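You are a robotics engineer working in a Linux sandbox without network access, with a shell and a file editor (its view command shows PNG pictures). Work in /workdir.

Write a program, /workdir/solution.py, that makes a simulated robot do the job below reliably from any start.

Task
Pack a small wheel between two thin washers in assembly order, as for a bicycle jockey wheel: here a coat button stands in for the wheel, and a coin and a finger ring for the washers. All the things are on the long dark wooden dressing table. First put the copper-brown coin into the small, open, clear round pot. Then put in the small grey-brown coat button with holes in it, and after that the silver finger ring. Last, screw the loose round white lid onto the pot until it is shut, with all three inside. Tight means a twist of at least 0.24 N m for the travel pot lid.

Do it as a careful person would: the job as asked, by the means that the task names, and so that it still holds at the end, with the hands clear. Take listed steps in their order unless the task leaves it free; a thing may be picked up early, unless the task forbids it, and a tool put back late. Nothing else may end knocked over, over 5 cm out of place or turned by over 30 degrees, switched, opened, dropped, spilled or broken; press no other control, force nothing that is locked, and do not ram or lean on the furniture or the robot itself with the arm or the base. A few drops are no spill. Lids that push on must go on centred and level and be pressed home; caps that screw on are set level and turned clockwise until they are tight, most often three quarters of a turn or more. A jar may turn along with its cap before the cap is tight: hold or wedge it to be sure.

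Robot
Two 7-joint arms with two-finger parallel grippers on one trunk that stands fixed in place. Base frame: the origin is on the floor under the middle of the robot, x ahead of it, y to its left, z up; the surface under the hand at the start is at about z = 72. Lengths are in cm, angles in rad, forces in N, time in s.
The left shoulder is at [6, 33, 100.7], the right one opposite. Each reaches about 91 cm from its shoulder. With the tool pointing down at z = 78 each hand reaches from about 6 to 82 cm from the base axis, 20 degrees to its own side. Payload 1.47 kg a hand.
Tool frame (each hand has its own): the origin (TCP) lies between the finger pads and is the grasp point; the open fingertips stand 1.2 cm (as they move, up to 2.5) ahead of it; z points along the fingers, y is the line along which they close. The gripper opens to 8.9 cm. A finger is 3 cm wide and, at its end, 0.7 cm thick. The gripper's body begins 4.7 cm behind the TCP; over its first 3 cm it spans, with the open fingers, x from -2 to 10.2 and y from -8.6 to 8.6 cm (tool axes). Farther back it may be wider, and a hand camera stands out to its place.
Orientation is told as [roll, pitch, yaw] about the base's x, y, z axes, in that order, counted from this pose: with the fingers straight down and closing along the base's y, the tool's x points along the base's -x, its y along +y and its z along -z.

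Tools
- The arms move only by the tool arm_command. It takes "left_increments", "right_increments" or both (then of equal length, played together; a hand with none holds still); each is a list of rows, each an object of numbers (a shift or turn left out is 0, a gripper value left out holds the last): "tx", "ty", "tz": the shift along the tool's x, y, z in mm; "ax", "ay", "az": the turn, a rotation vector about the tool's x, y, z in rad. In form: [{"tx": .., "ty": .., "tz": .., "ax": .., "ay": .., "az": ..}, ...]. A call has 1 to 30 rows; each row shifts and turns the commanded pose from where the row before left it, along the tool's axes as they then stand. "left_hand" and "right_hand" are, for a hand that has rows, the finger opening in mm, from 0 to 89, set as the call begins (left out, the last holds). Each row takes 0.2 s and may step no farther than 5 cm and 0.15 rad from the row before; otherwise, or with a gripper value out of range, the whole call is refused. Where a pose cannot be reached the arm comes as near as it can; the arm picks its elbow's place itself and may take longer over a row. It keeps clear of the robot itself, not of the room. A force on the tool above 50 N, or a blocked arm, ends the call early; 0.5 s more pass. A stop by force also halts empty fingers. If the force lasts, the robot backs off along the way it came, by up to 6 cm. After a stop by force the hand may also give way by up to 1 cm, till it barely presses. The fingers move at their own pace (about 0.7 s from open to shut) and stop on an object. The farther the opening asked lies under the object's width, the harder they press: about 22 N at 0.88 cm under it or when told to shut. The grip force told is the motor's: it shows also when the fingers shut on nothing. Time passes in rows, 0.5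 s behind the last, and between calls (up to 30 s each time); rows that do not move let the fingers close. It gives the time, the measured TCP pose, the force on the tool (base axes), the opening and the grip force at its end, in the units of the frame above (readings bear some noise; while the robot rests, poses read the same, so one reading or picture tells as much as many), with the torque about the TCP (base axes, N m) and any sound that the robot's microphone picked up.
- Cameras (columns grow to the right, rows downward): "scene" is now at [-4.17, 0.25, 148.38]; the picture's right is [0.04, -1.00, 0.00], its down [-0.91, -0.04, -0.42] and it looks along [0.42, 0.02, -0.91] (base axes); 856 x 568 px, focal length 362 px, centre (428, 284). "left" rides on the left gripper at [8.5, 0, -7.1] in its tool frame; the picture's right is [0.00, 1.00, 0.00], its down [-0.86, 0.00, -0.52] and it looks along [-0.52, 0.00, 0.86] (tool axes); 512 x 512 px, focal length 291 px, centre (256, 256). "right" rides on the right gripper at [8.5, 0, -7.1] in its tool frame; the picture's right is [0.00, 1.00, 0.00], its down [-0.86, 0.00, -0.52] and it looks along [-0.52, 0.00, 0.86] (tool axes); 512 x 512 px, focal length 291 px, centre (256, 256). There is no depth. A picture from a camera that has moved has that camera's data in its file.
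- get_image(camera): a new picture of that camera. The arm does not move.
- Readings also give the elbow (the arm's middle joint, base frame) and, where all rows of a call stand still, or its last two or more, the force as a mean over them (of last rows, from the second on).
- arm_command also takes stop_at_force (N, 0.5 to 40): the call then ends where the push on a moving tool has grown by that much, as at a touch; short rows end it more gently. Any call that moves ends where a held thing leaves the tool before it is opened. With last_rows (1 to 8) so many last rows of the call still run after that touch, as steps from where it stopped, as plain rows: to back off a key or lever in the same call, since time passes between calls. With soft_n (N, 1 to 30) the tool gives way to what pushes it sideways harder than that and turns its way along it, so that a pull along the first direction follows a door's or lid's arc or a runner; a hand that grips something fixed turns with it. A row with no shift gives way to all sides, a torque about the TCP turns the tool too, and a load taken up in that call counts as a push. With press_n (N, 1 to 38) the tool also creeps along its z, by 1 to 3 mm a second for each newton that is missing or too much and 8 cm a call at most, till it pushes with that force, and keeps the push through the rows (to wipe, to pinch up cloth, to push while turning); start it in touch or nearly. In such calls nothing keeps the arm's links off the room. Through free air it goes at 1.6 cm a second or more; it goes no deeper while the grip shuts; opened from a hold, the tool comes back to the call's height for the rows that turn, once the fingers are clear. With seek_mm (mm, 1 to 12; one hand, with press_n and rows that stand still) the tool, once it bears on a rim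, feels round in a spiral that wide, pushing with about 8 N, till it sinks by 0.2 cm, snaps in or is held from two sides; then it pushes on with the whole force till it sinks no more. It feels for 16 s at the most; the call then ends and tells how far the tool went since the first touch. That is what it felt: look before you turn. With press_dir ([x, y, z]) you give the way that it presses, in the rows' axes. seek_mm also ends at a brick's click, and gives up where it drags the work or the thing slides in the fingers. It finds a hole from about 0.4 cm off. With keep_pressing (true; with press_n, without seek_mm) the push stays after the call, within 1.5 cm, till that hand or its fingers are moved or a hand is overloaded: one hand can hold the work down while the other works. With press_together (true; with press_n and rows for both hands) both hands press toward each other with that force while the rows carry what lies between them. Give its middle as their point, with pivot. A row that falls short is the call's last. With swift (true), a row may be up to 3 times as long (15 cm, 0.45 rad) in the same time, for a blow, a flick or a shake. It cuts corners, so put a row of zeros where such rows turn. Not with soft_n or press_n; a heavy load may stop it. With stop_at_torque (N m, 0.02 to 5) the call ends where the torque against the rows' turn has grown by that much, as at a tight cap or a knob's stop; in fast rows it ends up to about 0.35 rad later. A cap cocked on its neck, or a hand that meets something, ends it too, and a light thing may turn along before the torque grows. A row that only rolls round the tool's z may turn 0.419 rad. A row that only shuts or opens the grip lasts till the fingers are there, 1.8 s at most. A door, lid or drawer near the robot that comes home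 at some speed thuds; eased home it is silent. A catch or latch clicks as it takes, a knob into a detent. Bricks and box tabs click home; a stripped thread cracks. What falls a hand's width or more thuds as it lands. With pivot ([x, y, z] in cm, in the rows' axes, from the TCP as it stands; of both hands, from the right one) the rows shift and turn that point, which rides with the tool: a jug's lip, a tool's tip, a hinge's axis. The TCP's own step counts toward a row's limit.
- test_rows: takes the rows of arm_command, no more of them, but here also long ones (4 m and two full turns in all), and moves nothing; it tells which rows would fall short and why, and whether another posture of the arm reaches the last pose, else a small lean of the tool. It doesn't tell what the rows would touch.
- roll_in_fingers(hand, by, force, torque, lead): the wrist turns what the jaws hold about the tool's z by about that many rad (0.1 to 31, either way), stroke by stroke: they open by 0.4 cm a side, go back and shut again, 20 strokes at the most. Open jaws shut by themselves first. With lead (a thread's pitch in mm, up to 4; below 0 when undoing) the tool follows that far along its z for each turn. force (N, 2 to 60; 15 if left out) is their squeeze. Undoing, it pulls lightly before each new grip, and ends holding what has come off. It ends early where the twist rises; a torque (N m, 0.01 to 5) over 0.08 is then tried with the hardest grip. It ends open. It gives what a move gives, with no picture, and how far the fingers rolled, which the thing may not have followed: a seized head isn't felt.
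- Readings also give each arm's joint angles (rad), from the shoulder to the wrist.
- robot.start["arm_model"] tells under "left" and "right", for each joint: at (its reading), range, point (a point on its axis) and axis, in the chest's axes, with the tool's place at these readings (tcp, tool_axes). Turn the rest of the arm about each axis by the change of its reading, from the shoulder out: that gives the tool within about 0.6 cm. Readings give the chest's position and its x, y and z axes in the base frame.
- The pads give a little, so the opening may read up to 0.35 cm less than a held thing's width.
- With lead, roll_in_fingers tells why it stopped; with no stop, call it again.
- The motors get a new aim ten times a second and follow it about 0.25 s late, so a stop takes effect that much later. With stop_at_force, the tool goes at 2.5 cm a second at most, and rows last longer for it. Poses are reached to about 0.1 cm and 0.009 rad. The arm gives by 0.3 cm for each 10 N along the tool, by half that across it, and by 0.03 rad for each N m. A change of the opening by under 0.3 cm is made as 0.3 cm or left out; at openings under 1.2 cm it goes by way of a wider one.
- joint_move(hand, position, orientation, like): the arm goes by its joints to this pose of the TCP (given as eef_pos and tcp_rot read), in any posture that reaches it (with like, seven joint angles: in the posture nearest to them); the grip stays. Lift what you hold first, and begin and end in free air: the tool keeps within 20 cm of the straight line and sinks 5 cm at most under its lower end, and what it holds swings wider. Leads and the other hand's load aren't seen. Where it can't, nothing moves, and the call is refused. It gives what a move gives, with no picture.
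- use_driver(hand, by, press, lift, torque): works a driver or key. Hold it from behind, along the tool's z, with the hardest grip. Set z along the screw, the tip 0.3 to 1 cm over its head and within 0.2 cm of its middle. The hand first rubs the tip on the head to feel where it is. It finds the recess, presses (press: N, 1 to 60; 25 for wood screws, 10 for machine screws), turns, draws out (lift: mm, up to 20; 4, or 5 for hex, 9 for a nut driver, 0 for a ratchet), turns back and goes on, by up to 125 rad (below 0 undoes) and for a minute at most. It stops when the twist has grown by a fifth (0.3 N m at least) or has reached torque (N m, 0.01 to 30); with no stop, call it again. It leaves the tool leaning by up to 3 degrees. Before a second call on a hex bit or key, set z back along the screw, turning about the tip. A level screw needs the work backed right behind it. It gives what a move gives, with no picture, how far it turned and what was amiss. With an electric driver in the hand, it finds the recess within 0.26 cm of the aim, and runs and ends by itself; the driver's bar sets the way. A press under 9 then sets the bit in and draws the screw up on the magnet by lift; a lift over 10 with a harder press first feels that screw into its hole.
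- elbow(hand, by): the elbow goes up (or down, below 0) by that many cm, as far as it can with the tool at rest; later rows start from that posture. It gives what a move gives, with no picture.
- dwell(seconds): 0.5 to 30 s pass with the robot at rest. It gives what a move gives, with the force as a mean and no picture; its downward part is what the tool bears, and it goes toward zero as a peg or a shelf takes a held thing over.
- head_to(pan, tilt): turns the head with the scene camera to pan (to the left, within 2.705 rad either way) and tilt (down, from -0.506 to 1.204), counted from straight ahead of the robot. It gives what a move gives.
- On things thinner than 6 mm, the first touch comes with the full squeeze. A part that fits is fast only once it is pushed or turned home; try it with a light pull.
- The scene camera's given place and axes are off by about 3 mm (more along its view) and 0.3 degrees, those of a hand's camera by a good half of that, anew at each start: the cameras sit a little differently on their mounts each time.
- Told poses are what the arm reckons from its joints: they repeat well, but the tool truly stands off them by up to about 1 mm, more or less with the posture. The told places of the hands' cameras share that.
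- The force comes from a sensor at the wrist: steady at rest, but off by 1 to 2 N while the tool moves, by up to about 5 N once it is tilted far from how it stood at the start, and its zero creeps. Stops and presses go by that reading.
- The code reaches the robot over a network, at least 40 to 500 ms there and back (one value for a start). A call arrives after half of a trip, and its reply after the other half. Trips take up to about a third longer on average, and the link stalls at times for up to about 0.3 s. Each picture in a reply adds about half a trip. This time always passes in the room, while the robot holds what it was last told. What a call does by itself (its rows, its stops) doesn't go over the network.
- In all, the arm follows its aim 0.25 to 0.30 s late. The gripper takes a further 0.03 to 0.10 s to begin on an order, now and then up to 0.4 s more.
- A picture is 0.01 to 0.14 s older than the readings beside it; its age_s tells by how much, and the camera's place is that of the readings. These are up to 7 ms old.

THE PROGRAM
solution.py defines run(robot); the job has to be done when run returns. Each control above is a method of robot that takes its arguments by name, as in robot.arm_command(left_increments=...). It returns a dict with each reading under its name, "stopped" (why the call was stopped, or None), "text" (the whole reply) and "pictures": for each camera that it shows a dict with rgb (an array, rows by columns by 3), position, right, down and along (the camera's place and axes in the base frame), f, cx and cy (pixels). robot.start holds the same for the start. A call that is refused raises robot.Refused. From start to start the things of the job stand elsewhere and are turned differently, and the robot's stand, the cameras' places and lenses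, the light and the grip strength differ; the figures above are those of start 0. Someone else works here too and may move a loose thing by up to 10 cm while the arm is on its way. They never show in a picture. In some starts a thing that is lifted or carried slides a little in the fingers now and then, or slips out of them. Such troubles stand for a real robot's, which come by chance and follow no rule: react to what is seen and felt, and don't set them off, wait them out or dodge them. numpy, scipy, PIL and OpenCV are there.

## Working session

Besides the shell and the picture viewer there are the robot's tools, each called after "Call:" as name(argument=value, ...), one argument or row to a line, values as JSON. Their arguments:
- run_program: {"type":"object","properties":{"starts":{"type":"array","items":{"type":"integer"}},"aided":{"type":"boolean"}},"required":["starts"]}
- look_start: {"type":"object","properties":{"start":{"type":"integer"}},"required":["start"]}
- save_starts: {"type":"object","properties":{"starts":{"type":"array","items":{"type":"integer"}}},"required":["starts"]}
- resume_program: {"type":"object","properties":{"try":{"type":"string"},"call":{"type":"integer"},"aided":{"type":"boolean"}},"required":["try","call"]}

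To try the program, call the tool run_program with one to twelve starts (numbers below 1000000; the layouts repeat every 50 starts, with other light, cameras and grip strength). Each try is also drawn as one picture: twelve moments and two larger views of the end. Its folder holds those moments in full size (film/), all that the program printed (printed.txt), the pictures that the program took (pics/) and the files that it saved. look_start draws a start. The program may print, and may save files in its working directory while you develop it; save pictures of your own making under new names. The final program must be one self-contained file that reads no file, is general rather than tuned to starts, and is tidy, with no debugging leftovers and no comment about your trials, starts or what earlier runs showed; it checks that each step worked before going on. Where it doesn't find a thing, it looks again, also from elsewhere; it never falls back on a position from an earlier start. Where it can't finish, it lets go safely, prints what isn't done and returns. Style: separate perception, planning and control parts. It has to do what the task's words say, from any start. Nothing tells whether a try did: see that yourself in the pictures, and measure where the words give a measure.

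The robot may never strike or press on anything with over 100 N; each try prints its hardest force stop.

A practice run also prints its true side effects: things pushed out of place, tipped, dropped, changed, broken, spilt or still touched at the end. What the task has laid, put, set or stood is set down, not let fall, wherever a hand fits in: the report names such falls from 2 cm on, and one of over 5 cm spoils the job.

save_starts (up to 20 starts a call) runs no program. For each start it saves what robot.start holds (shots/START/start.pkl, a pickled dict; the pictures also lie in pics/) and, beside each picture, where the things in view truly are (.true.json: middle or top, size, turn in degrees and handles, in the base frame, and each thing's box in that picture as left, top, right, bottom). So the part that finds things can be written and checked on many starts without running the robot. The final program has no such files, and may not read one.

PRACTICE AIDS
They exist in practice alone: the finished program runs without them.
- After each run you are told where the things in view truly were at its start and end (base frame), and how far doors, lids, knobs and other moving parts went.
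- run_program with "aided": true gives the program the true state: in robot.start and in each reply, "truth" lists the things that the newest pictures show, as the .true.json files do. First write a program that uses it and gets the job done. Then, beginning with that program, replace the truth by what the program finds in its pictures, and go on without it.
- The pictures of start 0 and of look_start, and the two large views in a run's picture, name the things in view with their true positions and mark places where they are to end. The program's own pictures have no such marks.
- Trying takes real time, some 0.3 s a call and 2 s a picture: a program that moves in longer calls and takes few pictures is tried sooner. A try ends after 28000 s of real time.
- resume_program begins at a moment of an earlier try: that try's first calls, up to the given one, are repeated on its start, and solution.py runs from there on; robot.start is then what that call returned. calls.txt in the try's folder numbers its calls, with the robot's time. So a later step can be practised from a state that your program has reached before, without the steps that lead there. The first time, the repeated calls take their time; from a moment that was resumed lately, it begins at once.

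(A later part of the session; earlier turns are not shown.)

```bash
cd /workdir && cat src/a_head.py src/e_job.py
```

```text
"""Put a coin, a button and a ring into a small pot, in that order, and screw its lid on tight.

Lengths are in cm, angles in rad, forces in N and torques in N m, all in the robot's base frame.
"""
from collections import namedtuple
from functools import cache, partial
from itertools import combinations, cycle, product

import cv2
import numpy as np
from scipy import ndimage
from scipy.spatial.transform import Rotation

# ======================================================================================
# The things and the robot
# ======================================================================================

TABLE = 72.0
UP = np.array([0.0, 0.0, 1.0])

# From above each thing shows as a circle, filled ("disc") or not ("hoop"), at some height over its
# foot. In a mix of log red, green and blue it is brighter than the table by contrast or more.
Circle = namedtuple("Circle", "shape radius height mix contrast")
Thing = namedtuple("Thing", "name radius height circle")
COIN = Thing("coin", 1.2, 0.2, Circle("disc", 1.2, 0.2, (1.3, 0.0, -0.4), 0.14))
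BUTTON = Thing("button", 0.9, 0.35, Circle("disc", 0.86, 0.3, (1.0, 0.0, 0.0), 0.11))
RING = Thing("ring", 0.8, 0.2, Circle("hoop", 0.69, 0.15, (-0.3, 1.3, 0.0), 0.15))
POT = Thing("pot", 2.45, 6.2, Circle("hoop", 2.21, 4.65, (0.5, 0.5, 0.0), 0.14))
LID = Thing("lid", 2.35, 1.5, Circle("disc", 2.37, 1.35, (0.8, 0.4, -0.2), 0.25))
CAPPED_POT = Thing("pot with the lid on it", 2.45, 7.7, LID.circle._replace(height=6.6))
CONTENTS = (COIN, BUTTON, RING)

POT_RIM = TABLE + POT.height
LID_SEATED = TABLE + 5.33  # the lid's lower edge when it rests on the start of the thread
TIGHT = 0.24

SHOULDERS = {"left": np.array([6.0, 33.0]), "right": np.array([6.0, -33.0])}
SHOULDER_HEIGHT = 100.7
SIDE = {"left": 1, "right": -1}
OTHER = {"left": "right", "right": "left"}
DOWNWARD = np.diag([-1.0, 1.0, -1.0])  # the tool's axes at orientation 0


class Setback(Exception):
    """A step did not work out; it may be tried again."""


class DeadEnd(Setback):
    """A thing was not seen from any viewpoint, or there is no plan for it; many more tries will not help."""


class Pose(namedtuple("Pose", "position yaw pitch")):
    """A tool pose. The yaw is not wrapped, so it also tells which way the wrist is wound.

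    At pitch 0 the fingers point straight down; a positive pitch raises the hand's camera.
    """

    @property
    def axes(self):
        return Rotation.from_euler("yz", [self.pitch, self.yaw]).as_matrix() @ DOWNWARD

    @classmethod
    def placing(cls, tool_point, place, yaw, pitch):
        """The pose that puts a point of the tool at a place."""
        return cls(place - cls(None, yaw, pitch).axes @ tool_point, yaw, pitch)

    def shifted(self, shift):
        return self._replace(position=self.position + shift)

    def raised(self, height):
        return self.shifted(height * UP)

    def at_height(self, z):
        return self.raised(z - self.position[2])

    def turned(self, angle):
        return self._replace(yaw=self.yaw + angle)


def fingertips(gap):
    """How far the fingertips stand ahead of the TCP at an opening."""
    return np.interp(gap, (0.0, 2.4, 4.7, 6.0, 8.9), (2.43, 2.52, 2.33, 2.08, 1.21))


def point(xy, z):
    return np.array([xy[0], xy[1], z])


def heading(angle):
    return np.array([np.cos(angle), np.sin(angle), 0.0])


def distance(a, b):
    """The distance between two places, seen from above."""
    return float(np.hypot(a[0] - b[0], a[1] - b[1]))



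# ======================================================================================
# Control: the job
# ======================================================================================

ATTEMPTS = 16
HOVER = 7.0  # the last look at a thing is taken this far above the grip
STROKE = 0.6  # a wider stroke would bring the turning fingers against the holding ones

Delivery = namedtuple("Delivery", "side floor released")


class Job:
    def __init__(self, robot):
        readings = dict(robot.start)
        self.arms = {side: Arm(robot, side, readings) for side in SIDE}
        self.viewpoints = cycle(VIEWPOINTS)
        self.loose = [POT, LID, *CONTENTS]  # what has not gone into the pot
        self.places = {}  # where these are known to stand on the table
        self.first_places = {}
        self.rests = {}  # for a hand that carries a thing, the pose at which it can set it down
        self.tried_pinches = []
        self.delivery = None  # the thing under way: by which hand, the pot's floor before, whether let go over it
        self.holder = None  # the arm that has hold of the pot
        self.home = None  # where the pot stood before it was first held
        self.capped = False
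        self.turned = 0.0

    def run(self):
        steps = [(f"put the {thing.name} into the pot", partial(self.pack, thing)) for thing in CONTENTS]
        steps.append(("screw the lid on tight", self.close_pot))
        self.attempt("look over the table", self.take_stock)
        while steps and self.attempt(*steps[0]):
            del steps[0]
        last_steps = [("leave the pot in its place", self.return_pot), ("take the hands clear", self.park)]
        steps += [step for step in last_steps if not self.attempt(*step)]
        print("Not done: " + "; ".join(name for name, _ in steps) if steps else "The job is done.")

    def attempt(self, name, step):
        """Try a step until it works, letting go of everything after each setback."""
        dead_ends = 0
        for _ in range(ATTEMPTS):
            try:
                step()
                return True
            except Setback as setback:
                print(f"Setback in the step '{name}': {setback}")
                self.withdraw()
                dead_ends += isinstance(setback, DeadEnd)
                if dead_ends == 3:
                    break
        return False

    # ---------------------------------------------------------------- keeping the hands out of the way

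    def call_on(self, side):
        self.arms[OTHER[side]].park()
        return self.arms[side]

    def park(self):
        for arm in self.arms.values():
            arm.park()

    def withdraw(self):
        """Set down whatever is held and take the hands away, the one at the pot last."""
        for arm in sorted(self.arms.values(), key=lambda arm: arm is self.holder):
            for step in (partial(self.set_down, arm), arm.park):
                try:
                    step()
                except Setback as setback:
                    print(f"Setback in letting go: {setback}")
        self.holder = None

    def set_down(self, arm):
        rest = self.rests.pop(arm.side, None)
        if arm.holding and rest is not None:
            if distance(arm.position, rest.position) > 0.5:
                height = rest.position[2] + POT.height + 1.0
                arm.move(arm.aim.at_height(height), rest.at_height(height), step=3.0)
            if not arm.follow(rest.raised(0.8), step=0.5, stop_at_force=5):
                arm.touch(rest.raised(-0.8), 2)
        elif arm.holding and arm is self.holder:
            arm.touch(arm.aim.raised(-1.0), 2)
        if arm.holding:
            arm.grip(HOLD_OPENING if arm is self.holder else arm.gap + 1.0)

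    # ---------------------------------------------------------------- looking

    def sight(self, view, thing):
        """Where a view shows a thing: where it was, moved from there or, if its place is unknown, anywhere."""
        if thing in self.places:
            regions = [(self.places[thing], 2.0, 0.35), (self.places[thing], 11.0, 0.2)]
        else:
            regions = [(view.origin, 0.8 * (view.origin[2] - TABLE), 0.2)]
        looks = (POT, CAPPED_POT) if thing is POT and LID not in self.places else (thing,)
        for region, look in product(regions, looks):
            place = find(view, look, *region, outside=None if thing is POT else self.places.get(POT))
            if place is not None and min(distance(place, shoulder) for shoulder in SHOULDERS.values()) < 80:
                if thing is POT:
                    self.capped = look is CAPPED_POT
                return place
        return None

    def observe(self, arm):
        """Take a picture and note the things in it; returns it, and how far each of them has moved."""
        view, moves = arm.look(), {}
        for thing in self.loose:
            place = self.sight(view, thing)
            if place is not None:
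                moves[thing] = distance(place, self.places.get(thing, place))
                self.places[thing] = place
                self.first_places.setdefault(thing, place)
        return view, moves

    def survey(self, enough):
        """Look from one viewpoint after another until enough is known; returns whether it is."""
        for _ in VIEWPOINTS:
            if enough():
                return True
            side, x, y = next(self.viewpoints)
            arm = self.call_on(side)
            arm.travel(viewing_pose(side, (x, y)))
            arm.grip(5.0)
            self.observe(arm)
        return enough()

    def take_stock(self):
        self.park()
        self.survey(lambda: len(self.places) == len(self.loose))

    def require(self, *things):
        for thing in things:
            if not self.survey(lambda: thing in self.places):
                raise DeadEnd(f"the {thing.name} is nowhere to be seen")

    def line_up(self, arm, thing, pose_at, gap, slack=1.5):
        """Bring a hand over a thing, looking from high up and from near by.

        pose_at gives the wanted pose for a place of the thing. Returns that pose and the last view.
        """
        arm.travel(pose_at(self.places[thing]))
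        arm.grip(gap)
        for near in (False, True):
            if near:
                arm.move(pose_at(self.places[thing]).raised(HOVER))
            view, moves = self.observe(arm)
            if thing not in moves:
                del self.places[thing]
                raise Setback(f"the {thing.name} is not seen where it was")
            for seen, move in moves.items():
                if move > (slack if seen is thing else 1.5):
                    raise Setback(f"the {seen.name} is {move:.1f} cm from where it was")
        return pose_at(self.places[thing]), view

    def look_down(self, thing, side):
        """A view of a thing from straight above, by this hand if it reaches."""
        for hand in (side, OTHER[side]):
            yaw = overhead_yaw(hand, self.places[thing])
            if yaw is not None:
                return self.line_up(self.call_on(hand), thing, partial(corner_over, z=TABLE + 2.5, yaw=yaw), 5.0)[1]
        raise DeadEnd(f"the {thing.name} is out of reach")

    def inspect_pot(self, side):
        view = self.look_down(POT, side)
        return pot_floor(view, self.places[POT])

    # ---------------------------------------------------------------- filling the pot

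    def pack(self, thing):
        if self.delivery is None or not self.has_arrived(thing):
            self.deliver(thing)
            if not self.has_arrived(thing):
                raise Setback(f"the {thing.name} has missed the pot")
        self.loose.remove(thing)
        self.delivery, self.tried_pinches = None, []
        print(f"The {thing.name} is in the pot.")

    def has_arrived(self, thing):
        """Whether the thing under way is in the pot, and not back on the table."""
        self.require(POT)
        side, floor, released = self.delivery
        shows = changed_area(floor, self.inspect_pot(side)) > 0.35
        if not (released and shows):
            self.survey(lambda: thing in self.places)
        if thing in self.places:
            self.delivery = None
            return False
        if not (released or shows):
            raise DeadEnd(f"the {thing.name} is neither in the pot nor on the table")
        return True

    def deliver(self, thing):
        self.require(POT, thing)
        side, yaw, room = plan_pinch(thing, self.places, self.tried_pinches)
        if room < MARGIN and distance(self.places[thing], self.places[POT]) < 7:
            self.hold_pot(lambda holder, direction, goal: distance(goal, self.places[thing]) > 8)
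            self.withdraw()
            side, yaw, room = plan_pinch(thing, self.places, self.tried_pinches)
        floor = self.inspect_pot(side)
        arm = self.call_on(side)
        grasp, _ = self.line_up(arm, thing, partial(pinch_pose, thing, yaw=yaw), 5.0)
        self.tried_pinches.append((side, yaw))
        way = next((way for way in carrying_ways(side, thing, grasp, self.places) if arm.can_follow(grasp, *way)), None)
        if way is None:
            raise Setback(f"the {side} arm has no way from the {thing.name} to the pot")

        self.pinch(arm, thing, grasp)
        del self.places[thing]
        self.delivery = Delivery(side, floor, released=False)
        start, foot, arrival = way
        arm.move(start, foot, step=2.0)
        self.rests[side] = foot.at_height(grasp.position[2])
        self.drop_in(arm, thing, arrival)
        self.delivery = self.delivery._replace(released=True)

    def pinch(self, arm, thing, grasp):
        arm.grip(pinch_opening(thing))
        arm.move(grasp.raised(0.5), step=0.5, stop_at_force=5)
        unloaded = arm.read("contact_force")[2]
        arm.touch(grasp.raised(-0.5), 2)
        for _ in range(4):
            arm.move(arm.aim.raised(-0.12))
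            if arm.read("contact_force")[2] > unloaded + 1.2:
                break
        if abs(arm.position[2] - grasp.position[2]) > 0.15:
            raise Setback(f"the fingers did not get down to the table beside the {thing.name}")
        arm.grip(0.0)
        if not arm.holding:
            arm.grip(pinch_opening(thing))
            raise Setback(f"the fingers have missed the {thing.name}")
        self.rests[arm.side] = grasp

    def drop_in(self, arm, thing, arrival):
        """Lift a thing from beside the pot over its mouth and let go, making sure of the pot before each."""
        pot = self.sight(arm.look(), POT)
        if pot is None:
            arm.move(arrival, step=3.0)
            pot = self.sight(arm.look(), POT)
        if pot is None or distance(pot, self.places[POT]) > 1.0:
            del self.places[POT]
            raise Setback("the pot is not seen where it was")
        drop = drop_pose(thing, pot, arrival.yaw)
        arm.move(arrival, drop.raised(0.5), step=3.0)
        arm.move(drop, step=0.5, stop_at_force=4)
        if find(arm.look(), POT, pot, 0.6, hidden=0.75) is None:
            del self.places[POT]
            raise Setback("the pot is no longer under the fingers")
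        if not arm.holding:
            raise Setback(f"the {thing.name} has slipped from the fingers")
        del self.rests[arm.side]
        arm.grip(pinch_opening(thing))

    # ---------------------------------------------------------------- holding the pot

    def spots(self):
        return free_spots([*self.first_places.values(), self.places[POT] if self.home is None else self.home])

    def grip_round(self, arm, thing):
        arm.grip(0.0)
        if abs(arm.gap - 2 * thing.radius) > 0.35:
            raise Setback(f"the fingers do not have the {thing.name} between them")

    def hold_pot(self, suits):
        """Take hold of the pot and bring it to the nearest place that suits; returns the hand's direction."""
        pot = self.places[POT]
        obstacles = {thing: place for thing, place in self.places.items() if thing is not POT}
        plan = plan_hold(pot, self.spots(), obstacles, suits)
        if plan is None:
            raise DeadEnd("there is no place at which to hold the pot")
        side, direction, goal = plan
        self.look_down(POT, side)
        if self.home is None:
            self.home = self.places[POT]

        arm, hold = self.call_on(side), hold_pose(side, self.places[POT], direction)
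        arm.travel(hold)
        arm.grip(HOLD_OPENING)
        arm.move(hold.raised(8.0))
        arm.move(hold, step=0.5, stop_at_force=5)
        self.holder = arm
        self.grip_round(arm, POT)
        if goal is not pot:
            self.carry_pot(goal)
        return direction

    def carry_pot(self, goal):
        arm = self.holder
        end = arm.aim.shifted(point(goal - self.places.pop(POT), 0.0))
        arm.move(arm.aim.raised(0.6), end.raised(0.6), step=1.5)
        arm.touch(end.raised(-0.3), 2)
        arm.grip(5.6)  # lets the pot stand up straight, should it have slid in the fingers
        arm.move(end)
        self.grip_round(arm, POT)
        self.places[POT] = goal

    def return_pot(self):
        if self.home is None:
            return
        if self.holder is None:
            self.require(POT)
            if distance(self.places[POT], self.home) > 2.5:
                self.hold_pot(lambda holder, direction, goal: distance(goal, self.home) < 1.0)
        else:
            turner = self.arms[OTHER[self.holder.side]]
            self.set_down(turner)
            turner.park()
            if distance(self.places[POT], self.home) > 0.7:
                self.carry_pot(self.home)
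        self.withdraw()
        self.look_down(POT, "left")
        if distance(self.places[POT], self.home) > 2.5:
            raise Setback("the pot is not back in its place")

    # ---------------------------------------------------------------- the lid

    def close_pot(self):
        self.require(POT)
        if not self.survey(lambda: LID in self.places or self.capped) or LID not in self.first_places:
            raise DeadEnd("the lid is nowhere to be seen")
        if not self.capped:
            self.ready_lid()
        lid = self.first_places[LID] if self.capped else self.places[LID]
        direction = self.hold_pot(partial(suits_lid_work, lid))
        arm = self.arms[OTHER[self.holder.side]]
        on_pot = partial(lid_pose, arm.side, lower_edge=LID_SEATED, direction=direction)
        on_table = partial(lid_pose, arm.side, lower_edge=TABLE, direction=direction)
        if self.capped:
            held = self.places[POT]
            self.take_lid_off(arm, self.line_up(arm, POT, on_pot, 6.2)[0], on_table(lid))
            self.places.update({POT: held, LID: lid})

        seat, _ = self.line_up(arm, POT, on_pot, 6.2, slack=0.6)
        grasp, _ = self.line_up(arm, LID, on_table, 6.2)
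        arm.move(grasp, step=0.5, stop_at_force=5)
        self.grip_round(arm, LID)
        del self.places[LID]
        self.rests[arm.side] = grasp
        self.seat_lid(arm, seat, direction)
        self.run_lid_down(arm, seat)
        twist = self.tighten_lid(arm, seat)
        print(f"The lid is on: it went round by {np.degrees(self.turned):.0f} degrees and took {twist:.2f} N m.")

    def ready_lid(self):
        """See to it that the lid lies open side down, at a place from which it can be put on."""
        view = self.look_down(LID, "right")
        if is_upturned(view, self.places[LID]):
            turn_at = partial(plan_lid_turn, self.places[POT], self.spots())
            self.shift_lid(turn_at)
            self.turn_lid_over(*turn_at(self.places[LID]))
            self.require(LID)
            view = self.look_down(LID, "right")
            if is_upturned(view, self.places[LID]):
                raise Setback("the lid still lies upside down")
        self.shift_lid(partial(lid_is_handy, self.places[POT], self.spots()))

    def shift_lid(self, suits):
        """Bring the lid to a spot that suits, with a slanted hand, which reaches farther than an upright one."""
        if suits(self.places[LID]):
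            return
        side, yaw, spot = plan_lid_shift(self.places[LID], self.places[POT], self.spots(), suits)
        arm, end = self.call_on(side), pinch_pose(LID, spot, yaw)
        grasp, _ = self.line_up(arm, LID, partial(pinch_pose, LID, yaw=yaw), 5.0)
        self.pinch(arm, LID, grasp)
        del self.places[LID]
        arm.move(grasp.raised(0.8), end.raised(0.8), step=2.0)
        self.rests[side] = end
        self.set_down(arm)
        self.places[LID] = spot

    def turn_lid_over(self, side, yaw):
        """Stand the lid on its edge, take it anew and lay it on its other face."""
        arm, gap = self.call_on(side), pinch_opening(LID)
        self.line_up(arm, LID, partial(pinch_pose, LID, yaw=yaw), gap)
        swing_at = partial(quarter_turn, self.places[LID], yaw=yaw)
        lying, standing, lifted = swing_at(LID.height / 2), swing_at(LID.radius), swing_at(LID.radius + 0.7)
        if not arm.can_follow(lying[0], *lifted, *standing[::-1]):
            raise Setback(f"the {side} arm cannot swing round the lid")
        arm.move(lying[0].raised(HOVER))
        arm.move(lying[0], step=0.5, stop_at_force=5)
        del self.places[LID]
        for way_back in (standing[::-1], [lifted[-1]]):
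            self.grip_round(arm, LID)
            arm.move(*lifted)
            arm.touch(lying[-1], 2)
            arm.grip(gap)
            arm.move(*way_back)

    def seat_lid(self, arm, seat, direction):
        """Carry the lid low to the pot, lift it over the rim and set it on the start of the thread."""
        start, over = arm.aim.raised(0.8), seat.raised(1.8)
        beside = over.shifted(6.0 * heading(direction))
        arm.move(start, beside.at_height(start.position[2]), step=2.0)
        arm.move(beside, over, step=3.0)
        if not (arm.touch(seat.raised(-0.6), 3) and arm.holding):
            raise Setback("the lid has not come down on the pot")
        if arm.position[2] > seat.position[2] + 0.35:
            arm.command([{}, {}], press_n=10, seek_mm=4)
            arm.settle()
        if arm.position[2] > seat.position[2] + 0.35 or not arm.holding:
            raise Setback("the lid does not go down over the pot's neck")
        del self.rests[arm.side]
        self.capped, self.turned = True, 0.0
        arm.grip(5.7)
        arm.align(seat.raised(0.7))

    def regrip_lid(self, arm, pose):
        if arm.holding:
            arm.grip(5.4)
        arm.align(pose)
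        self.grip_round(arm, LID)

    def run_lid_down(self, arm, seat):
        """Turn the lid clockwise, stroke by stroke and with a light push, until it meets resistance."""
        start, end = seat.turned(STROKE / 2).raised(-0.1), seat.turned(-STROKE / 2).raised(-0.23)
        while self.turned < 4 * np.pi:
            self.regrip_lid(arm, start)
            stopped = arm.follow(start.raised(-0.1), end, turn=0.06, stop_at_torque=0.15)
            self.turned += start.yaw - arm.aim.yaw
            if stopped and self.turned < np.pi:
                raise Setback("the lid jams before it is down")
            if stopped:
                return
        raise Setback("the lid's thread does not catch")

    def tighten_lid(self, arm, seat):
        """Turn on in small steps until the wrist feels the twist well over the tight one; returns that twist."""
        start, end = seat.turned(STROKE / 2).raised(-0.15), seat.turned(-STROKE / 2).raised(-0.25)
        peak = 0.0
        for _ in range(4):
            self.regrip_lid(arm, start)
            force, moment = arm.read("contact_force"), arm.read("moment")
            for pose in between(start.raised(-0.1), end, 1.0, 0.04):
                arm.move(pose)
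                if distance(arm.read("contact_force"), force) > 7:
                    break  # a push from the side would falsify the twist
                peak = max(peak, arm.read("moment")[2] - moment[2])
                if peak > 1.6 * TIGHT:
                    return peak
        if peak < 1.15 * TIGHT:
            raise Setback(f"the lid takes a twist of only {peak:.2f} N m")
        return peak

    def take_lid_off(self, arm, seat, rest):
        """Undo a lid that did not go on well, or that has fallen onto the pot, and lay it on the table."""
        arm.move(seat.raised(0.3), step=0.5, stop_at_force=5)
        while self.turned > 0:
            self.regrip_lid(arm, seat.turned(-STROKE / 2))
            arm.move(seat.turned(STROKE / 2), turn=0.06)
            self.turned -= 0.8 * STROKE
        self.regrip_lid(arm, seat.raised(0.3))
        self.rests[arm.side] = rest
        self.capped = False
        self.set_down(arm)


def run(robot):
    Job(robot).run()
```

```bash
cd /workdir && cat src/b_sight.py src/c_plan.py
```

```text
# ======================================================================================
# Perception
# ======================================================================================

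class View:
    """A picture and the place it was taken from."""

    def __init__(self, picture, correction=(0.0, 0.0, 0.0)):
        self.origin = np.array(picture["position"], float) + correction
        self.axes = np.array([picture["right"], picture["down"], picture["along"]], float)
        self.focal = picture["f"]
        self.centre = np.array([picture["cx"], picture["cy"]]) - 0.5
        self.image = np.log(np.asarray(picture["rgb"], np.float32) + 20)

    def sample(self, x, y, z):
        """The log colours at a grid of points; NaN outside the picture."""
        offsets = np.stack(np.broadcast_arrays(x, y, z), -1) - self.origin
        seen = offsets @ self.axes.T
        pixels = self.centre + self.focal * seen[..., :2] / np.maximum(seen[..., 2:], 1e-3)
        pixels = np.clip(pixels, -9, 9999).astype(np.float32)
        return cv2.remap(self.image, pixels, None, cv2.INTER_LINEAR, borderValue=(np.nan,) * 3)

    def polar(self, place, z, radii, spokes=48):
        """The log colours along spokes round a place, as [spoke, radius, colour]."""
        angles = np.arange(spokes)[:, None] * 2 * np.pi / spokes
        return self.sample(place[0] + radii * np.cos(angles), place[1] + radii * np.sin(angles), z)


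def rim_contrast(circle, brightness_at):
    """How well a spoke fits the circle, given its brightness as a function of the radius."""
    r, step = circle.radius, 0.17 + 0.07 * circle.radius
    if circle.shape == "disc":
        inside = np.maximum(brightness_at(r - step), brightness_at(r - 0.55 * step))
        return inside - np.maximum(brightness_at(r + step), brightness_at(r + 2 * step))
    inside = np.minimum(brightness_at(r - 1.3 * step), brightness_at(r / 2))
    return brightness_at(r) - np.maximum(inside, brightness_at(r + 1.3 * step))


def circle_candidates(view, circle, z, near, within, hidden):
    """The places where such a circle may lie; a share of it may be hidden."""
    cell = min(circle.radius / 9, 0.15)
    border = int((1.2 * circle.radius + 0.5) / cell)
    steps = np.arange(-int(within / cell) - border, int(within / cell) + border + 1) * cell
    top = view.sample(near[0] + steps[:, None], near[1] + steps[None, :], z) @ np.float32(circle.mix)
    top = cv2.GaussianBlur(top, (3, 3), 0.7)
    size = len(steps) - 2 * border

    def spoke(angle):
        def brightness_at(radius):
            i, j = border + np.rint(radius / cell * heading(angle)[:2]).astype(int)
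            return top[i:i + size, j:j + size]
        return np.nan_to_num(rim_contrast(circle, brightness_at), nan=0.0)

    spokes = np.array([spoke(angle) for angle in np.arange(16) * np.pi / 8])
    score = np.partition(spokes, int(16 * hidden), axis=0)[int(16 * hidden)]
    peaks = np.argwhere((score > circle.contrast / 2) & (score == ndimage.maximum_filter(score, 9)))
    peaks = sorted(peaks, key=lambda peak: -score[tuple(peak)])[:40]
    return [np.asarray(near[:2]) + steps[border + peak] for peak in peaks]


def fit_circle(view, circle, z, place):
    """Fit a circle to the rim as each spoke shows it: its middle, radius and share of the spokes."""
    step = 0.02
    radii = circle.radius + np.arange(-30, 31) * step
    for _ in range(3):
        spokes = view.polar(place, z, radii) @ circle.mix
        if circle.shape == "disc":
            response = -ndimage.gaussian_filter1d(np.exp(spokes), 0.07 / step, order=1, mode="nearest")
        else:
            response = -ndimage.gaussian_filter1d(np.exp(spokes), (0.06 + 0.04 * circle.radius) / step, order=2,
                                                  mode="nearest")
        response = np.nan_to_num(response, nan=0.0) * np.exp(-0.5 * ((radii - circle.radius) / 0.4) ** 2)
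        rim = radii[response.argmax(1)]
        clear = response.max(1) > 0.25 * np.quantile(response.max(1), 0.75)
        if clear.sum() < 12:
            return None
        angles = np.arange(len(rim)) * 2 * np.pi / len(rim)
        model = np.stack([np.cos(angles), np.sin(angles), np.ones_like(angles)], 1)
        fit = np.array([0.0, 0.0, np.median(rim[clear])])
        for tolerance in (0.2, 0.1, 0.06, 0.06):
            weight = clear / (1 + ((rim - model @ fit) / tolerance) ** 2)
            fit = np.linalg.lstsq(model * weight[:, None], rim * weight, rcond=None)[0]
        place = place + fit[:2]
    return place, fit[2], np.mean(clear & (abs(rim - model @ fit) < 0.1))


def looks_right(view, thing, z, place):
    """Whether plain table top lies round a circle, and its face is filled or not as it should be."""
    circle = thing.circle
    around = view.polar(place, z, circle.radius + np.linspace(0.5, 1.6, 8)).reshape(-1, 3)
    around = around[~np.isnan(around[:, 0])]
    table = np.median(around, axis=0)
    plain = np.median(abs(around - table).max(axis=1)) < 0.16 + 0.07 * circle.radius
    face = np.nanmedian(view.polar(place, z, circle.radius * np.linspace(0.2, 0.6, 5)), axis=(0, 1)) - table
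    filled = face @ circle.mix > 0.8 * circle.contrast
    too_blue = face[2] - face[0] > (0.33 if thing is not BUTTON else 0.05)
    return plain and not too_blue and filled == (circle.shape == "disc")


def find(view, thing, near, within, hidden=0.2, outside=None):
    """Where a picture shows the thing within some distance of a place, or None.

    A share of its rim may be hidden. With outside, the pot's place, what lies in the pot is ignored.
    """
    circle, z = thing.circle, TABLE + thing.circle.height
    best, best_quality = None, 0.0
    for candidate in circle_candidates(view, circle, z, near, within, hidden):
        if outside is not None and distance(candidate, outside) < POT.radius:
            continue
        fit = fit_circle(view, circle, z, candidate)
        if fit is None:
            continue
        place, radius, share = fit
        spokes = rim_contrast(circle, lambda r: view.polar(place, z, np.array([r]))[:, 0] @ circle.mix)
        contrast = np.quantile(np.nan_to_num(spokes), hidden)
        right_size = abs(radius - circle.radius) < 0.08 + 0.04 * circle.radius
        fits = right_size and share > 0.97 - hidden and contrast > circle.contrast
        if fits and share * contrast > best_quality and (thing is POT or looks_right(view, thing, z, place)):
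            best, best_quality = place, share * contrast
    return best


def camera_correction(view, position, axes, gap):
    """The shift of a hand's camera, in tool axes, that shows its fingertips where they are, or None."""
    steps = np.arange(-60, 41) * 0.02
    errors = []
    for side in (-1, 1):
        outward, ahead = np.array([0.0, side, 0.0]), np.array([0.0, 0.0, 1.0])
        corner = np.array([1.5, side * (gap / 2 + 0.77), fingertips(gap) - 0.14])
        face = position + (corner + steps[:, None, None] * outward + steps[None, :, None] * ahead) @ axes.T
        red = np.exp(np.nan_to_num(view.sample(*np.moveaxis(face, -1, 0))[..., 0]))
        red = np.minimum(red, 1.2 * np.quantile(red, 0.6))
        flank = cv2.blur(ndimage.gaussian_filter(red, 2.5, order=(1, 0)), (30, 1), anchor=(29, 0))
        end = cv2.blur(ndimage.gaussian_filter(red, 2.5, order=(0, 1)), (1, 16), anchor=(0, 15))
        response = (np.maximum(flank, 0) ** 2 * np.maximum(end, 0))[20:, 20:]
        i, j = 20 + np.array(np.unravel_index(response.argmax(), response.shape))
        errors.append(steps[i] * outward + steps[j] * ahead)
    agree = np.all(abs(errors[1] - errors[0]) < (1.0, 0.4, 0.15))
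    return -np.mean(errors, axis=0) if agree else None


def is_upturned(view, place):
    """Whether the lid, seen from above, shows its shaded inner wall instead of its even top."""
    spokes = view.polar(place, TABLE + LID.height, np.linspace(1.4, 2.3, 10)).mean(axis=2)
    return np.median(spokes[:, 5:].max(axis=1) - spokes[:, :6].min(axis=1)) > 0.07


def pot_floor(view, place):
    """The floor of the pot and its surroundings, seen from above."""
    steps = np.arange(-30, 31) * 0.1
    return view.sample(place[0] + steps[:, None], place[1] + steps[None, :], TABLE + 0.6)


def changed_area(before, after):
    """How many square cm of the pot's floor look different in two of its pictures."""
    change = np.nan_to_num(after - before)
    change = cv2.GaussianBlur(change - np.median(change, axis=(0, 1)), (0, 0), 1.0)
    floor = np.hypot(*np.mgrid[-30:31, -30:31]) * 0.1 < 1.9
    return np.sum(floor & (abs(change).max(axis=2) > 0.12)) * 0.1 ** 2


# ======================================================================================
# Planning
# ======================================================================================

TRAVEL_HEIGHT = 92.0  # of the TCP; over everything on the table
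STRAIGHT_DOWN = 0.55  # the pitch at which a hand's camera looks straight down
PINCH_PITCH = 0.8  # so that a corner of each finger gets down beside a flat thing
HOLD_PITCH = -0.8  # the holding hand leans away from the pot's neck, camera down
RING_WALL = 0.985  # a grip this far beside the ring's middle has one finger in its hole
LID_GRIP = 2.83  # from the lid's lower edge up to the TCP
HOLD_OPENING = 7.0
MARGIN = 0.3  # the least room between a hand and what it passes

VIEWPOINTS = (("right", 52, -13), ("left", 52, 15), ("right", 42, -3), ("left", 64, 22), ("right", 62, -5),
              ("left", 43, 22), ("right", 44, -22), ("left", 60, 5), ("right", 57, -27), ("left", 54, 35))


def bearing(side, place):
    dx, dy = place[:2] - SHOULDERS[side]
    return np.arctan2(dy, dx)


def outward_yaw(side, place):
    """The yaw at which a pitched tool points away from its shoulder."""
    return bearing(side, place) + SIDE[side] * np.pi


def posture(side, pose):
    """Joint angles near those of a relaxed arm at this pose, with room to move all round."""
    shoulder = -SIDE[side] * bearing(side, pose.position)
    if pose.pitch < 0:
        return [shoulder, 0.55, 0.0, 2.1, 1.6, 0.6, 0.7]
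    swing = SIDE[side] * (pose.yaw - outward_yaw(side, pose.position))
    return [shoulder, 0.5, 0.0, 2.2, 0.0, 1 - 2 * pose.pitch, swing]


def stretch(side, pose):
    """The distance from the shoulder to the wrist."""
    wrist = pose.position - 24.7 * pose.axes[:, 2]
    return np.linalg.norm(wrist - point(SHOULDERS[side], SHOULDER_HEIGHT))


def in_reach(side, *poses):
    return all(22 < stretch(side, pose) < 68 for pose in poses)


def between(start, end, step, turn):
    """The poses after start, up to end, in even steps of at most that length and turn."""
    count = max(np.linalg.norm(end.position - start.position) / step,
                np.hypot(end.yaw - start.yaw, end.pitch - start.pitch) / turn)
    count = max(1, int(np.ceil(count - 1e-6)))
    return [Pose(*(a + (b - a) * k / count for a, b in zip(start, end))) for k in range(1, count + 1)]


@cache
def hand_points(gap):
    """Points all over the hand at an opening, in the tool frame."""
    inner = gap / 2
    boxes = (((-1.5, inner, 0.6), (1.5, inner + 0.7, 2.5)),  # fingertip
             ((-1.5, inner, -2.0), (1.5, inner + 1.25, 0.6)),  # finger
             ((-2.0, inner, -4.7), (2.0, inner + 2.8, -2.0)),  # linkage
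             ((-2.0, 0.0, -8.0), (2.0, inner + 4.2, -4.7)),  # palm
             ((-4.5, 0.0, -14.0), (4.5, 5.5, -8.0)),  # body
             ((4.0, 0.0, -11.0), (10.2, 2.8, -7.2)))  # camera
    points = []
    for low, high in boxes:
        spans = [np.linspace(a, b, 2 + int((b - a) / 1.6)) for a, b in zip(low, high)]
        points.append(np.stack(np.meshgrid(*spans), -1).reshape(-1, 3))
    return np.vstack([np.vstack(points) * (1, side, 1) for side in (-1, 1)])


def clearance(poses, gap, obstacles):
    """The least distance from the hand, at these poses, to things that stand at given places."""
    points = np.vstack([pose.position + hand_points(gap) @ pose.axes.T for pose in poses])
    least = np.inf
    for thing, place in obstacles.items():
        beside = np.hypot(*(points[:, :2] - place).T) - thing.radius
        above = points[:, 2] - TABLE - thing.height
        least = min(least, np.maximum(beside, above).min())
    return least


def viewing_pose(side, place):
    return Pose(point(place, TRAVEL_HEIGHT), outward_yaw(side, np.asarray(place)), STRAIGHT_DOWN)


def parking_pose(side):
    return viewing_pose(side, (46.0, SIDE[side] * 40.0))


def corner_over(place, z, yaw, gap=2.0):
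    """The pose that has the fingers' lower corners, and so the camera, over a place."""
    return Pose.placing(np.array([-1.5, 0.0, fingertips(gap)]), point(place, z), yaw, PINCH_PITCH)


def overhead_yaw(side, place):
    """A yaw at which this hand can look down at a place, or None."""
    for swing in (0.0, 0.5, 1.0):
        yaw = outward_yaw(side, place) + SIDE[side] * swing
        if in_reach(side, corner_over(place, POT_RIM, yaw), corner_over(place, TRAVEL_HEIGHT - 3, yaw)):
            return yaw
    return None


def pinch_opening(thing):
    return 1.3 if thing is RING else 2 * thing.radius + 0.8


def pinch_pose(thing, place, yaw):
    """The ring is pinched by its wall, everything else across."""
    pose = corner_over(place, TABLE, yaw, pinch_opening(thing))
    return pose.shifted(RING_WALL * pose.axes[:, 1]) if thing is RING else pose


def drop_pose(thing, pot, yaw):
    """The fingers do not fit into the pot, so they let go just over its mouth."""
    pose = corner_over(pot, POT_RIM + 0.3, yaw)
    return pose.shifted(0.7 * pose.axes[:, 1]) if thing is RING else pose


def hold_pose(side, pot, direction):
    """The grip low on the pot by a hand that points in this direction."""
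    upper_corner = point(pot, TABLE + 0.3 + 3 * np.sin(-HOLD_PITCH)) + 0.5 * heading(direction)
    return Pose.placing(np.array([-1.5, 0.0, 2.3]), upper_corner, direction + SIDE[side] * 2 * np.pi, HOLD_PITCH)


def lid_pose(side, place, lower_edge, direction):
    """The grip on the lid from above, with the camera toward this direction, away from the holding hand."""
    return Pose(point(place, lower_edge + LID_GRIP), direction + SIDE[side] * np.pi, 0.0)


def plan_pinch(thing, places, failed):
    """The hand and yaw with which to take a thing to the pot, and the room that they leave."""
    place, pot = places[thing], places[POT]
    obstacles = {other: at for other, at in places.items() if other is not thing}
    options = []
    for side in SIDE:
        if overhead_yaw(side, pot) is None:
            continue
        for swing in np.linspace(-1.6, 1.6, 17):
            grasp = pinch_pose(thing, place, outward_yaw(side, place) + swing)
            if not in_reach(side, grasp, grasp.at_height(TRAVEL_HEIGHT)):
                continue
            room = clearance([grasp], pinch_opening(thing), obstacles)
            far = max(distance(place, SHOULDERS[side]), distance(pot, SHOULDERS[side]))
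            repeats = sum(hand == side and abs(yaw - grasp.yaw) < 0.3 for hand, yaw in failed)
            cost = far / 10 + 2 * swing ** 2 + 3 * max(0, 1.5 - room) + 50 * max(0, MARGIN - room) + repeats
            options.append((cost, side, grasp.yaw, room))
    if not options:
        raise DeadEnd(f"no hand reaches both the {thing.name} and the pot")
    return min(options)[1:]


def carrying_ways(side, thing, grasp, places):
    """Ways from a grasp to just short of the pot's mouth, the best first.

    They keep low until they are beside the pot, and away from the table's front edge, so that a
    thing which slips does not fall far.
    """
    pot, gap = places[POT], pinch_opening(thing)
    obstacles = {other: at for other, at in places.items() if other is not thing}
    front = min(at[0] for at in places.values())
    options = []
    for swing in np.linspace(-1.4, 1.4, 15):
        drop = drop_pose(thing, pot, outward_yaw(side, pot) + swing)
        arrival = drop.raised(0.5).shifted(5.7 * heading(drop.yaw))
        for lift in (0.8, 2.2, arrival.position[2] - grasp.position[2]):
            start = grasp.raised(lift)
            foot = arrival.at_height(start.position[2])
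            track = between(start, foot, 1.5, 0.15) + [foot.raised(-lift)]
            if in_reach(side, foot, arrival, drop) and clearance(track, gap, obstacles) > MARGIN:
                outward = max(0, front - foot.position[0])
                cost = distance(start.position, foot.position) + 3 * swing ** 2 + 2 * lift + 1.5 * outward
                options.append((cost, (start, foot, arrival)))
                break
    return [way for _, way in sorted(options, key=lambda option: option[0])]


def free_spots(known):
    """Places between those where things were seen to lie: these are on the open table top."""
    return [a + (b - a) * share for a, b in combinations(known, 2) for share in np.linspace(0, 1, 13)]


def track_is_free(thing, start, end, obstacles):
    """Whether a thing can go straight from one place to another without coming up against others."""
    track = np.linspace(start, end, 12)
    return all(np.hypot(*(track - at).T).min() > min(thing.radius + other.radius + 0.6, distance(start, at) - 0.1)
               for other, at in obstacles.items())


def plan_hold(pot, spots, obstacles, suits):
    """The hand that is to hold the pot, the direction it points in and the nearest place that suits, or None."""
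    for goal in sorted([pot, *spots], key=partial(distance, pot)):
        if not track_is_free(POT, pot, goal, obstacles):
            continue
        for swing, side in product((0.8, 1.1, 0.55), SIDE):
            direction = bearing(side, (pot + goal) / 2) - SIDE[side] * swing
            start, end = hold_pose(side, pot, direction), hold_pose(side, goal, direction)
            if suits(side, direction, goal) and overhead_yaw(side, pot) is not None and in_reach(side, start, end) \
                    and clearance([start] + between(start, end, 2.0, 1.0), HOLD_OPENING, obstacles) > MARGIN:
                return side, direction, goal
    return None


def suits_lid_work(lid, holder, direction, goal):
    """Whether the other hand gets at the lid, and at the pot held at the goal, from in front of the holder."""
    turner = OTHER[holder]
    grips = [lid_pose(turner, place, TABLE, direction) for place in (lid, goal)]
    return (lid - goal) @ heading(direction)[:2] > 6.5 and in_reach(turner, *grips)


def lid_is_handy(pot, spots, lid):
    return plan_hold(pot, spots, {LID: lid}, partial(suits_lid_work, lid)) is not None


def quarter_turn(lid, height, yaw):
    """The poses that swing the fingers through a right angle about the lid's middle, at a height."""
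    return [Pose.placing(np.array([-1.0, 0.0, 2.0]), point(lid, TABLE + height), yaw, pitch)
            for pitch in np.linspace(1.05, 1.05 - np.pi / 2, 13)]


def plan_lid_turn(pot, spots, lid):
    """The hand and yaw with which to turn the lid over, its camera coming down over open table, or None."""
    for swing, side in product((0.0, 0.3, -0.3, 0.6, -0.6, 0.9, -0.9), SIDE):
        yaw = outward_yaw(side, lid) + swing
        camera = lid + 14.0 * heading(yaw + np.pi)[:2]
        if np.linalg.norm(spots - camera, axis=1).min() < 3.0:
            poses = quarter_turn(lid, LID.height / 2, yaw)[::3]
            if in_reach(side, *poses) and clearance(poses, pinch_opening(LID), {POT: pot}) > 1.5:
                return side, yaw
    return None


def plan_lid_shift(lid, pot, spots, suits):
    """The hand and yaw with which to shift the lid, and the nearest spot that suits."""
    for spot in sorted(spots, key=partial(distance, lid)):
        if not (track_is_free(LID, lid, spot, {POT: pot}) and suits(spot)):
            continue
        for swing, side in product((0.0, 0.5, -0.5, 1.0, -1.0), SIDE):
            yaw = outward_yaw(side, lid) + swing
            start, end = pinch_pose(LID, lid, yaw), pinch_pose(LID, spot, yaw)
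            track = [start] + between(start, end, 1.5, 1.0)
            if in_reach(side, *track) and clearance(track, pinch_opening(LID), {POT: pot}) > MARGIN:
                return side, yaw, spot
    raise DeadEnd("there is no place to which to shift the lid")
```

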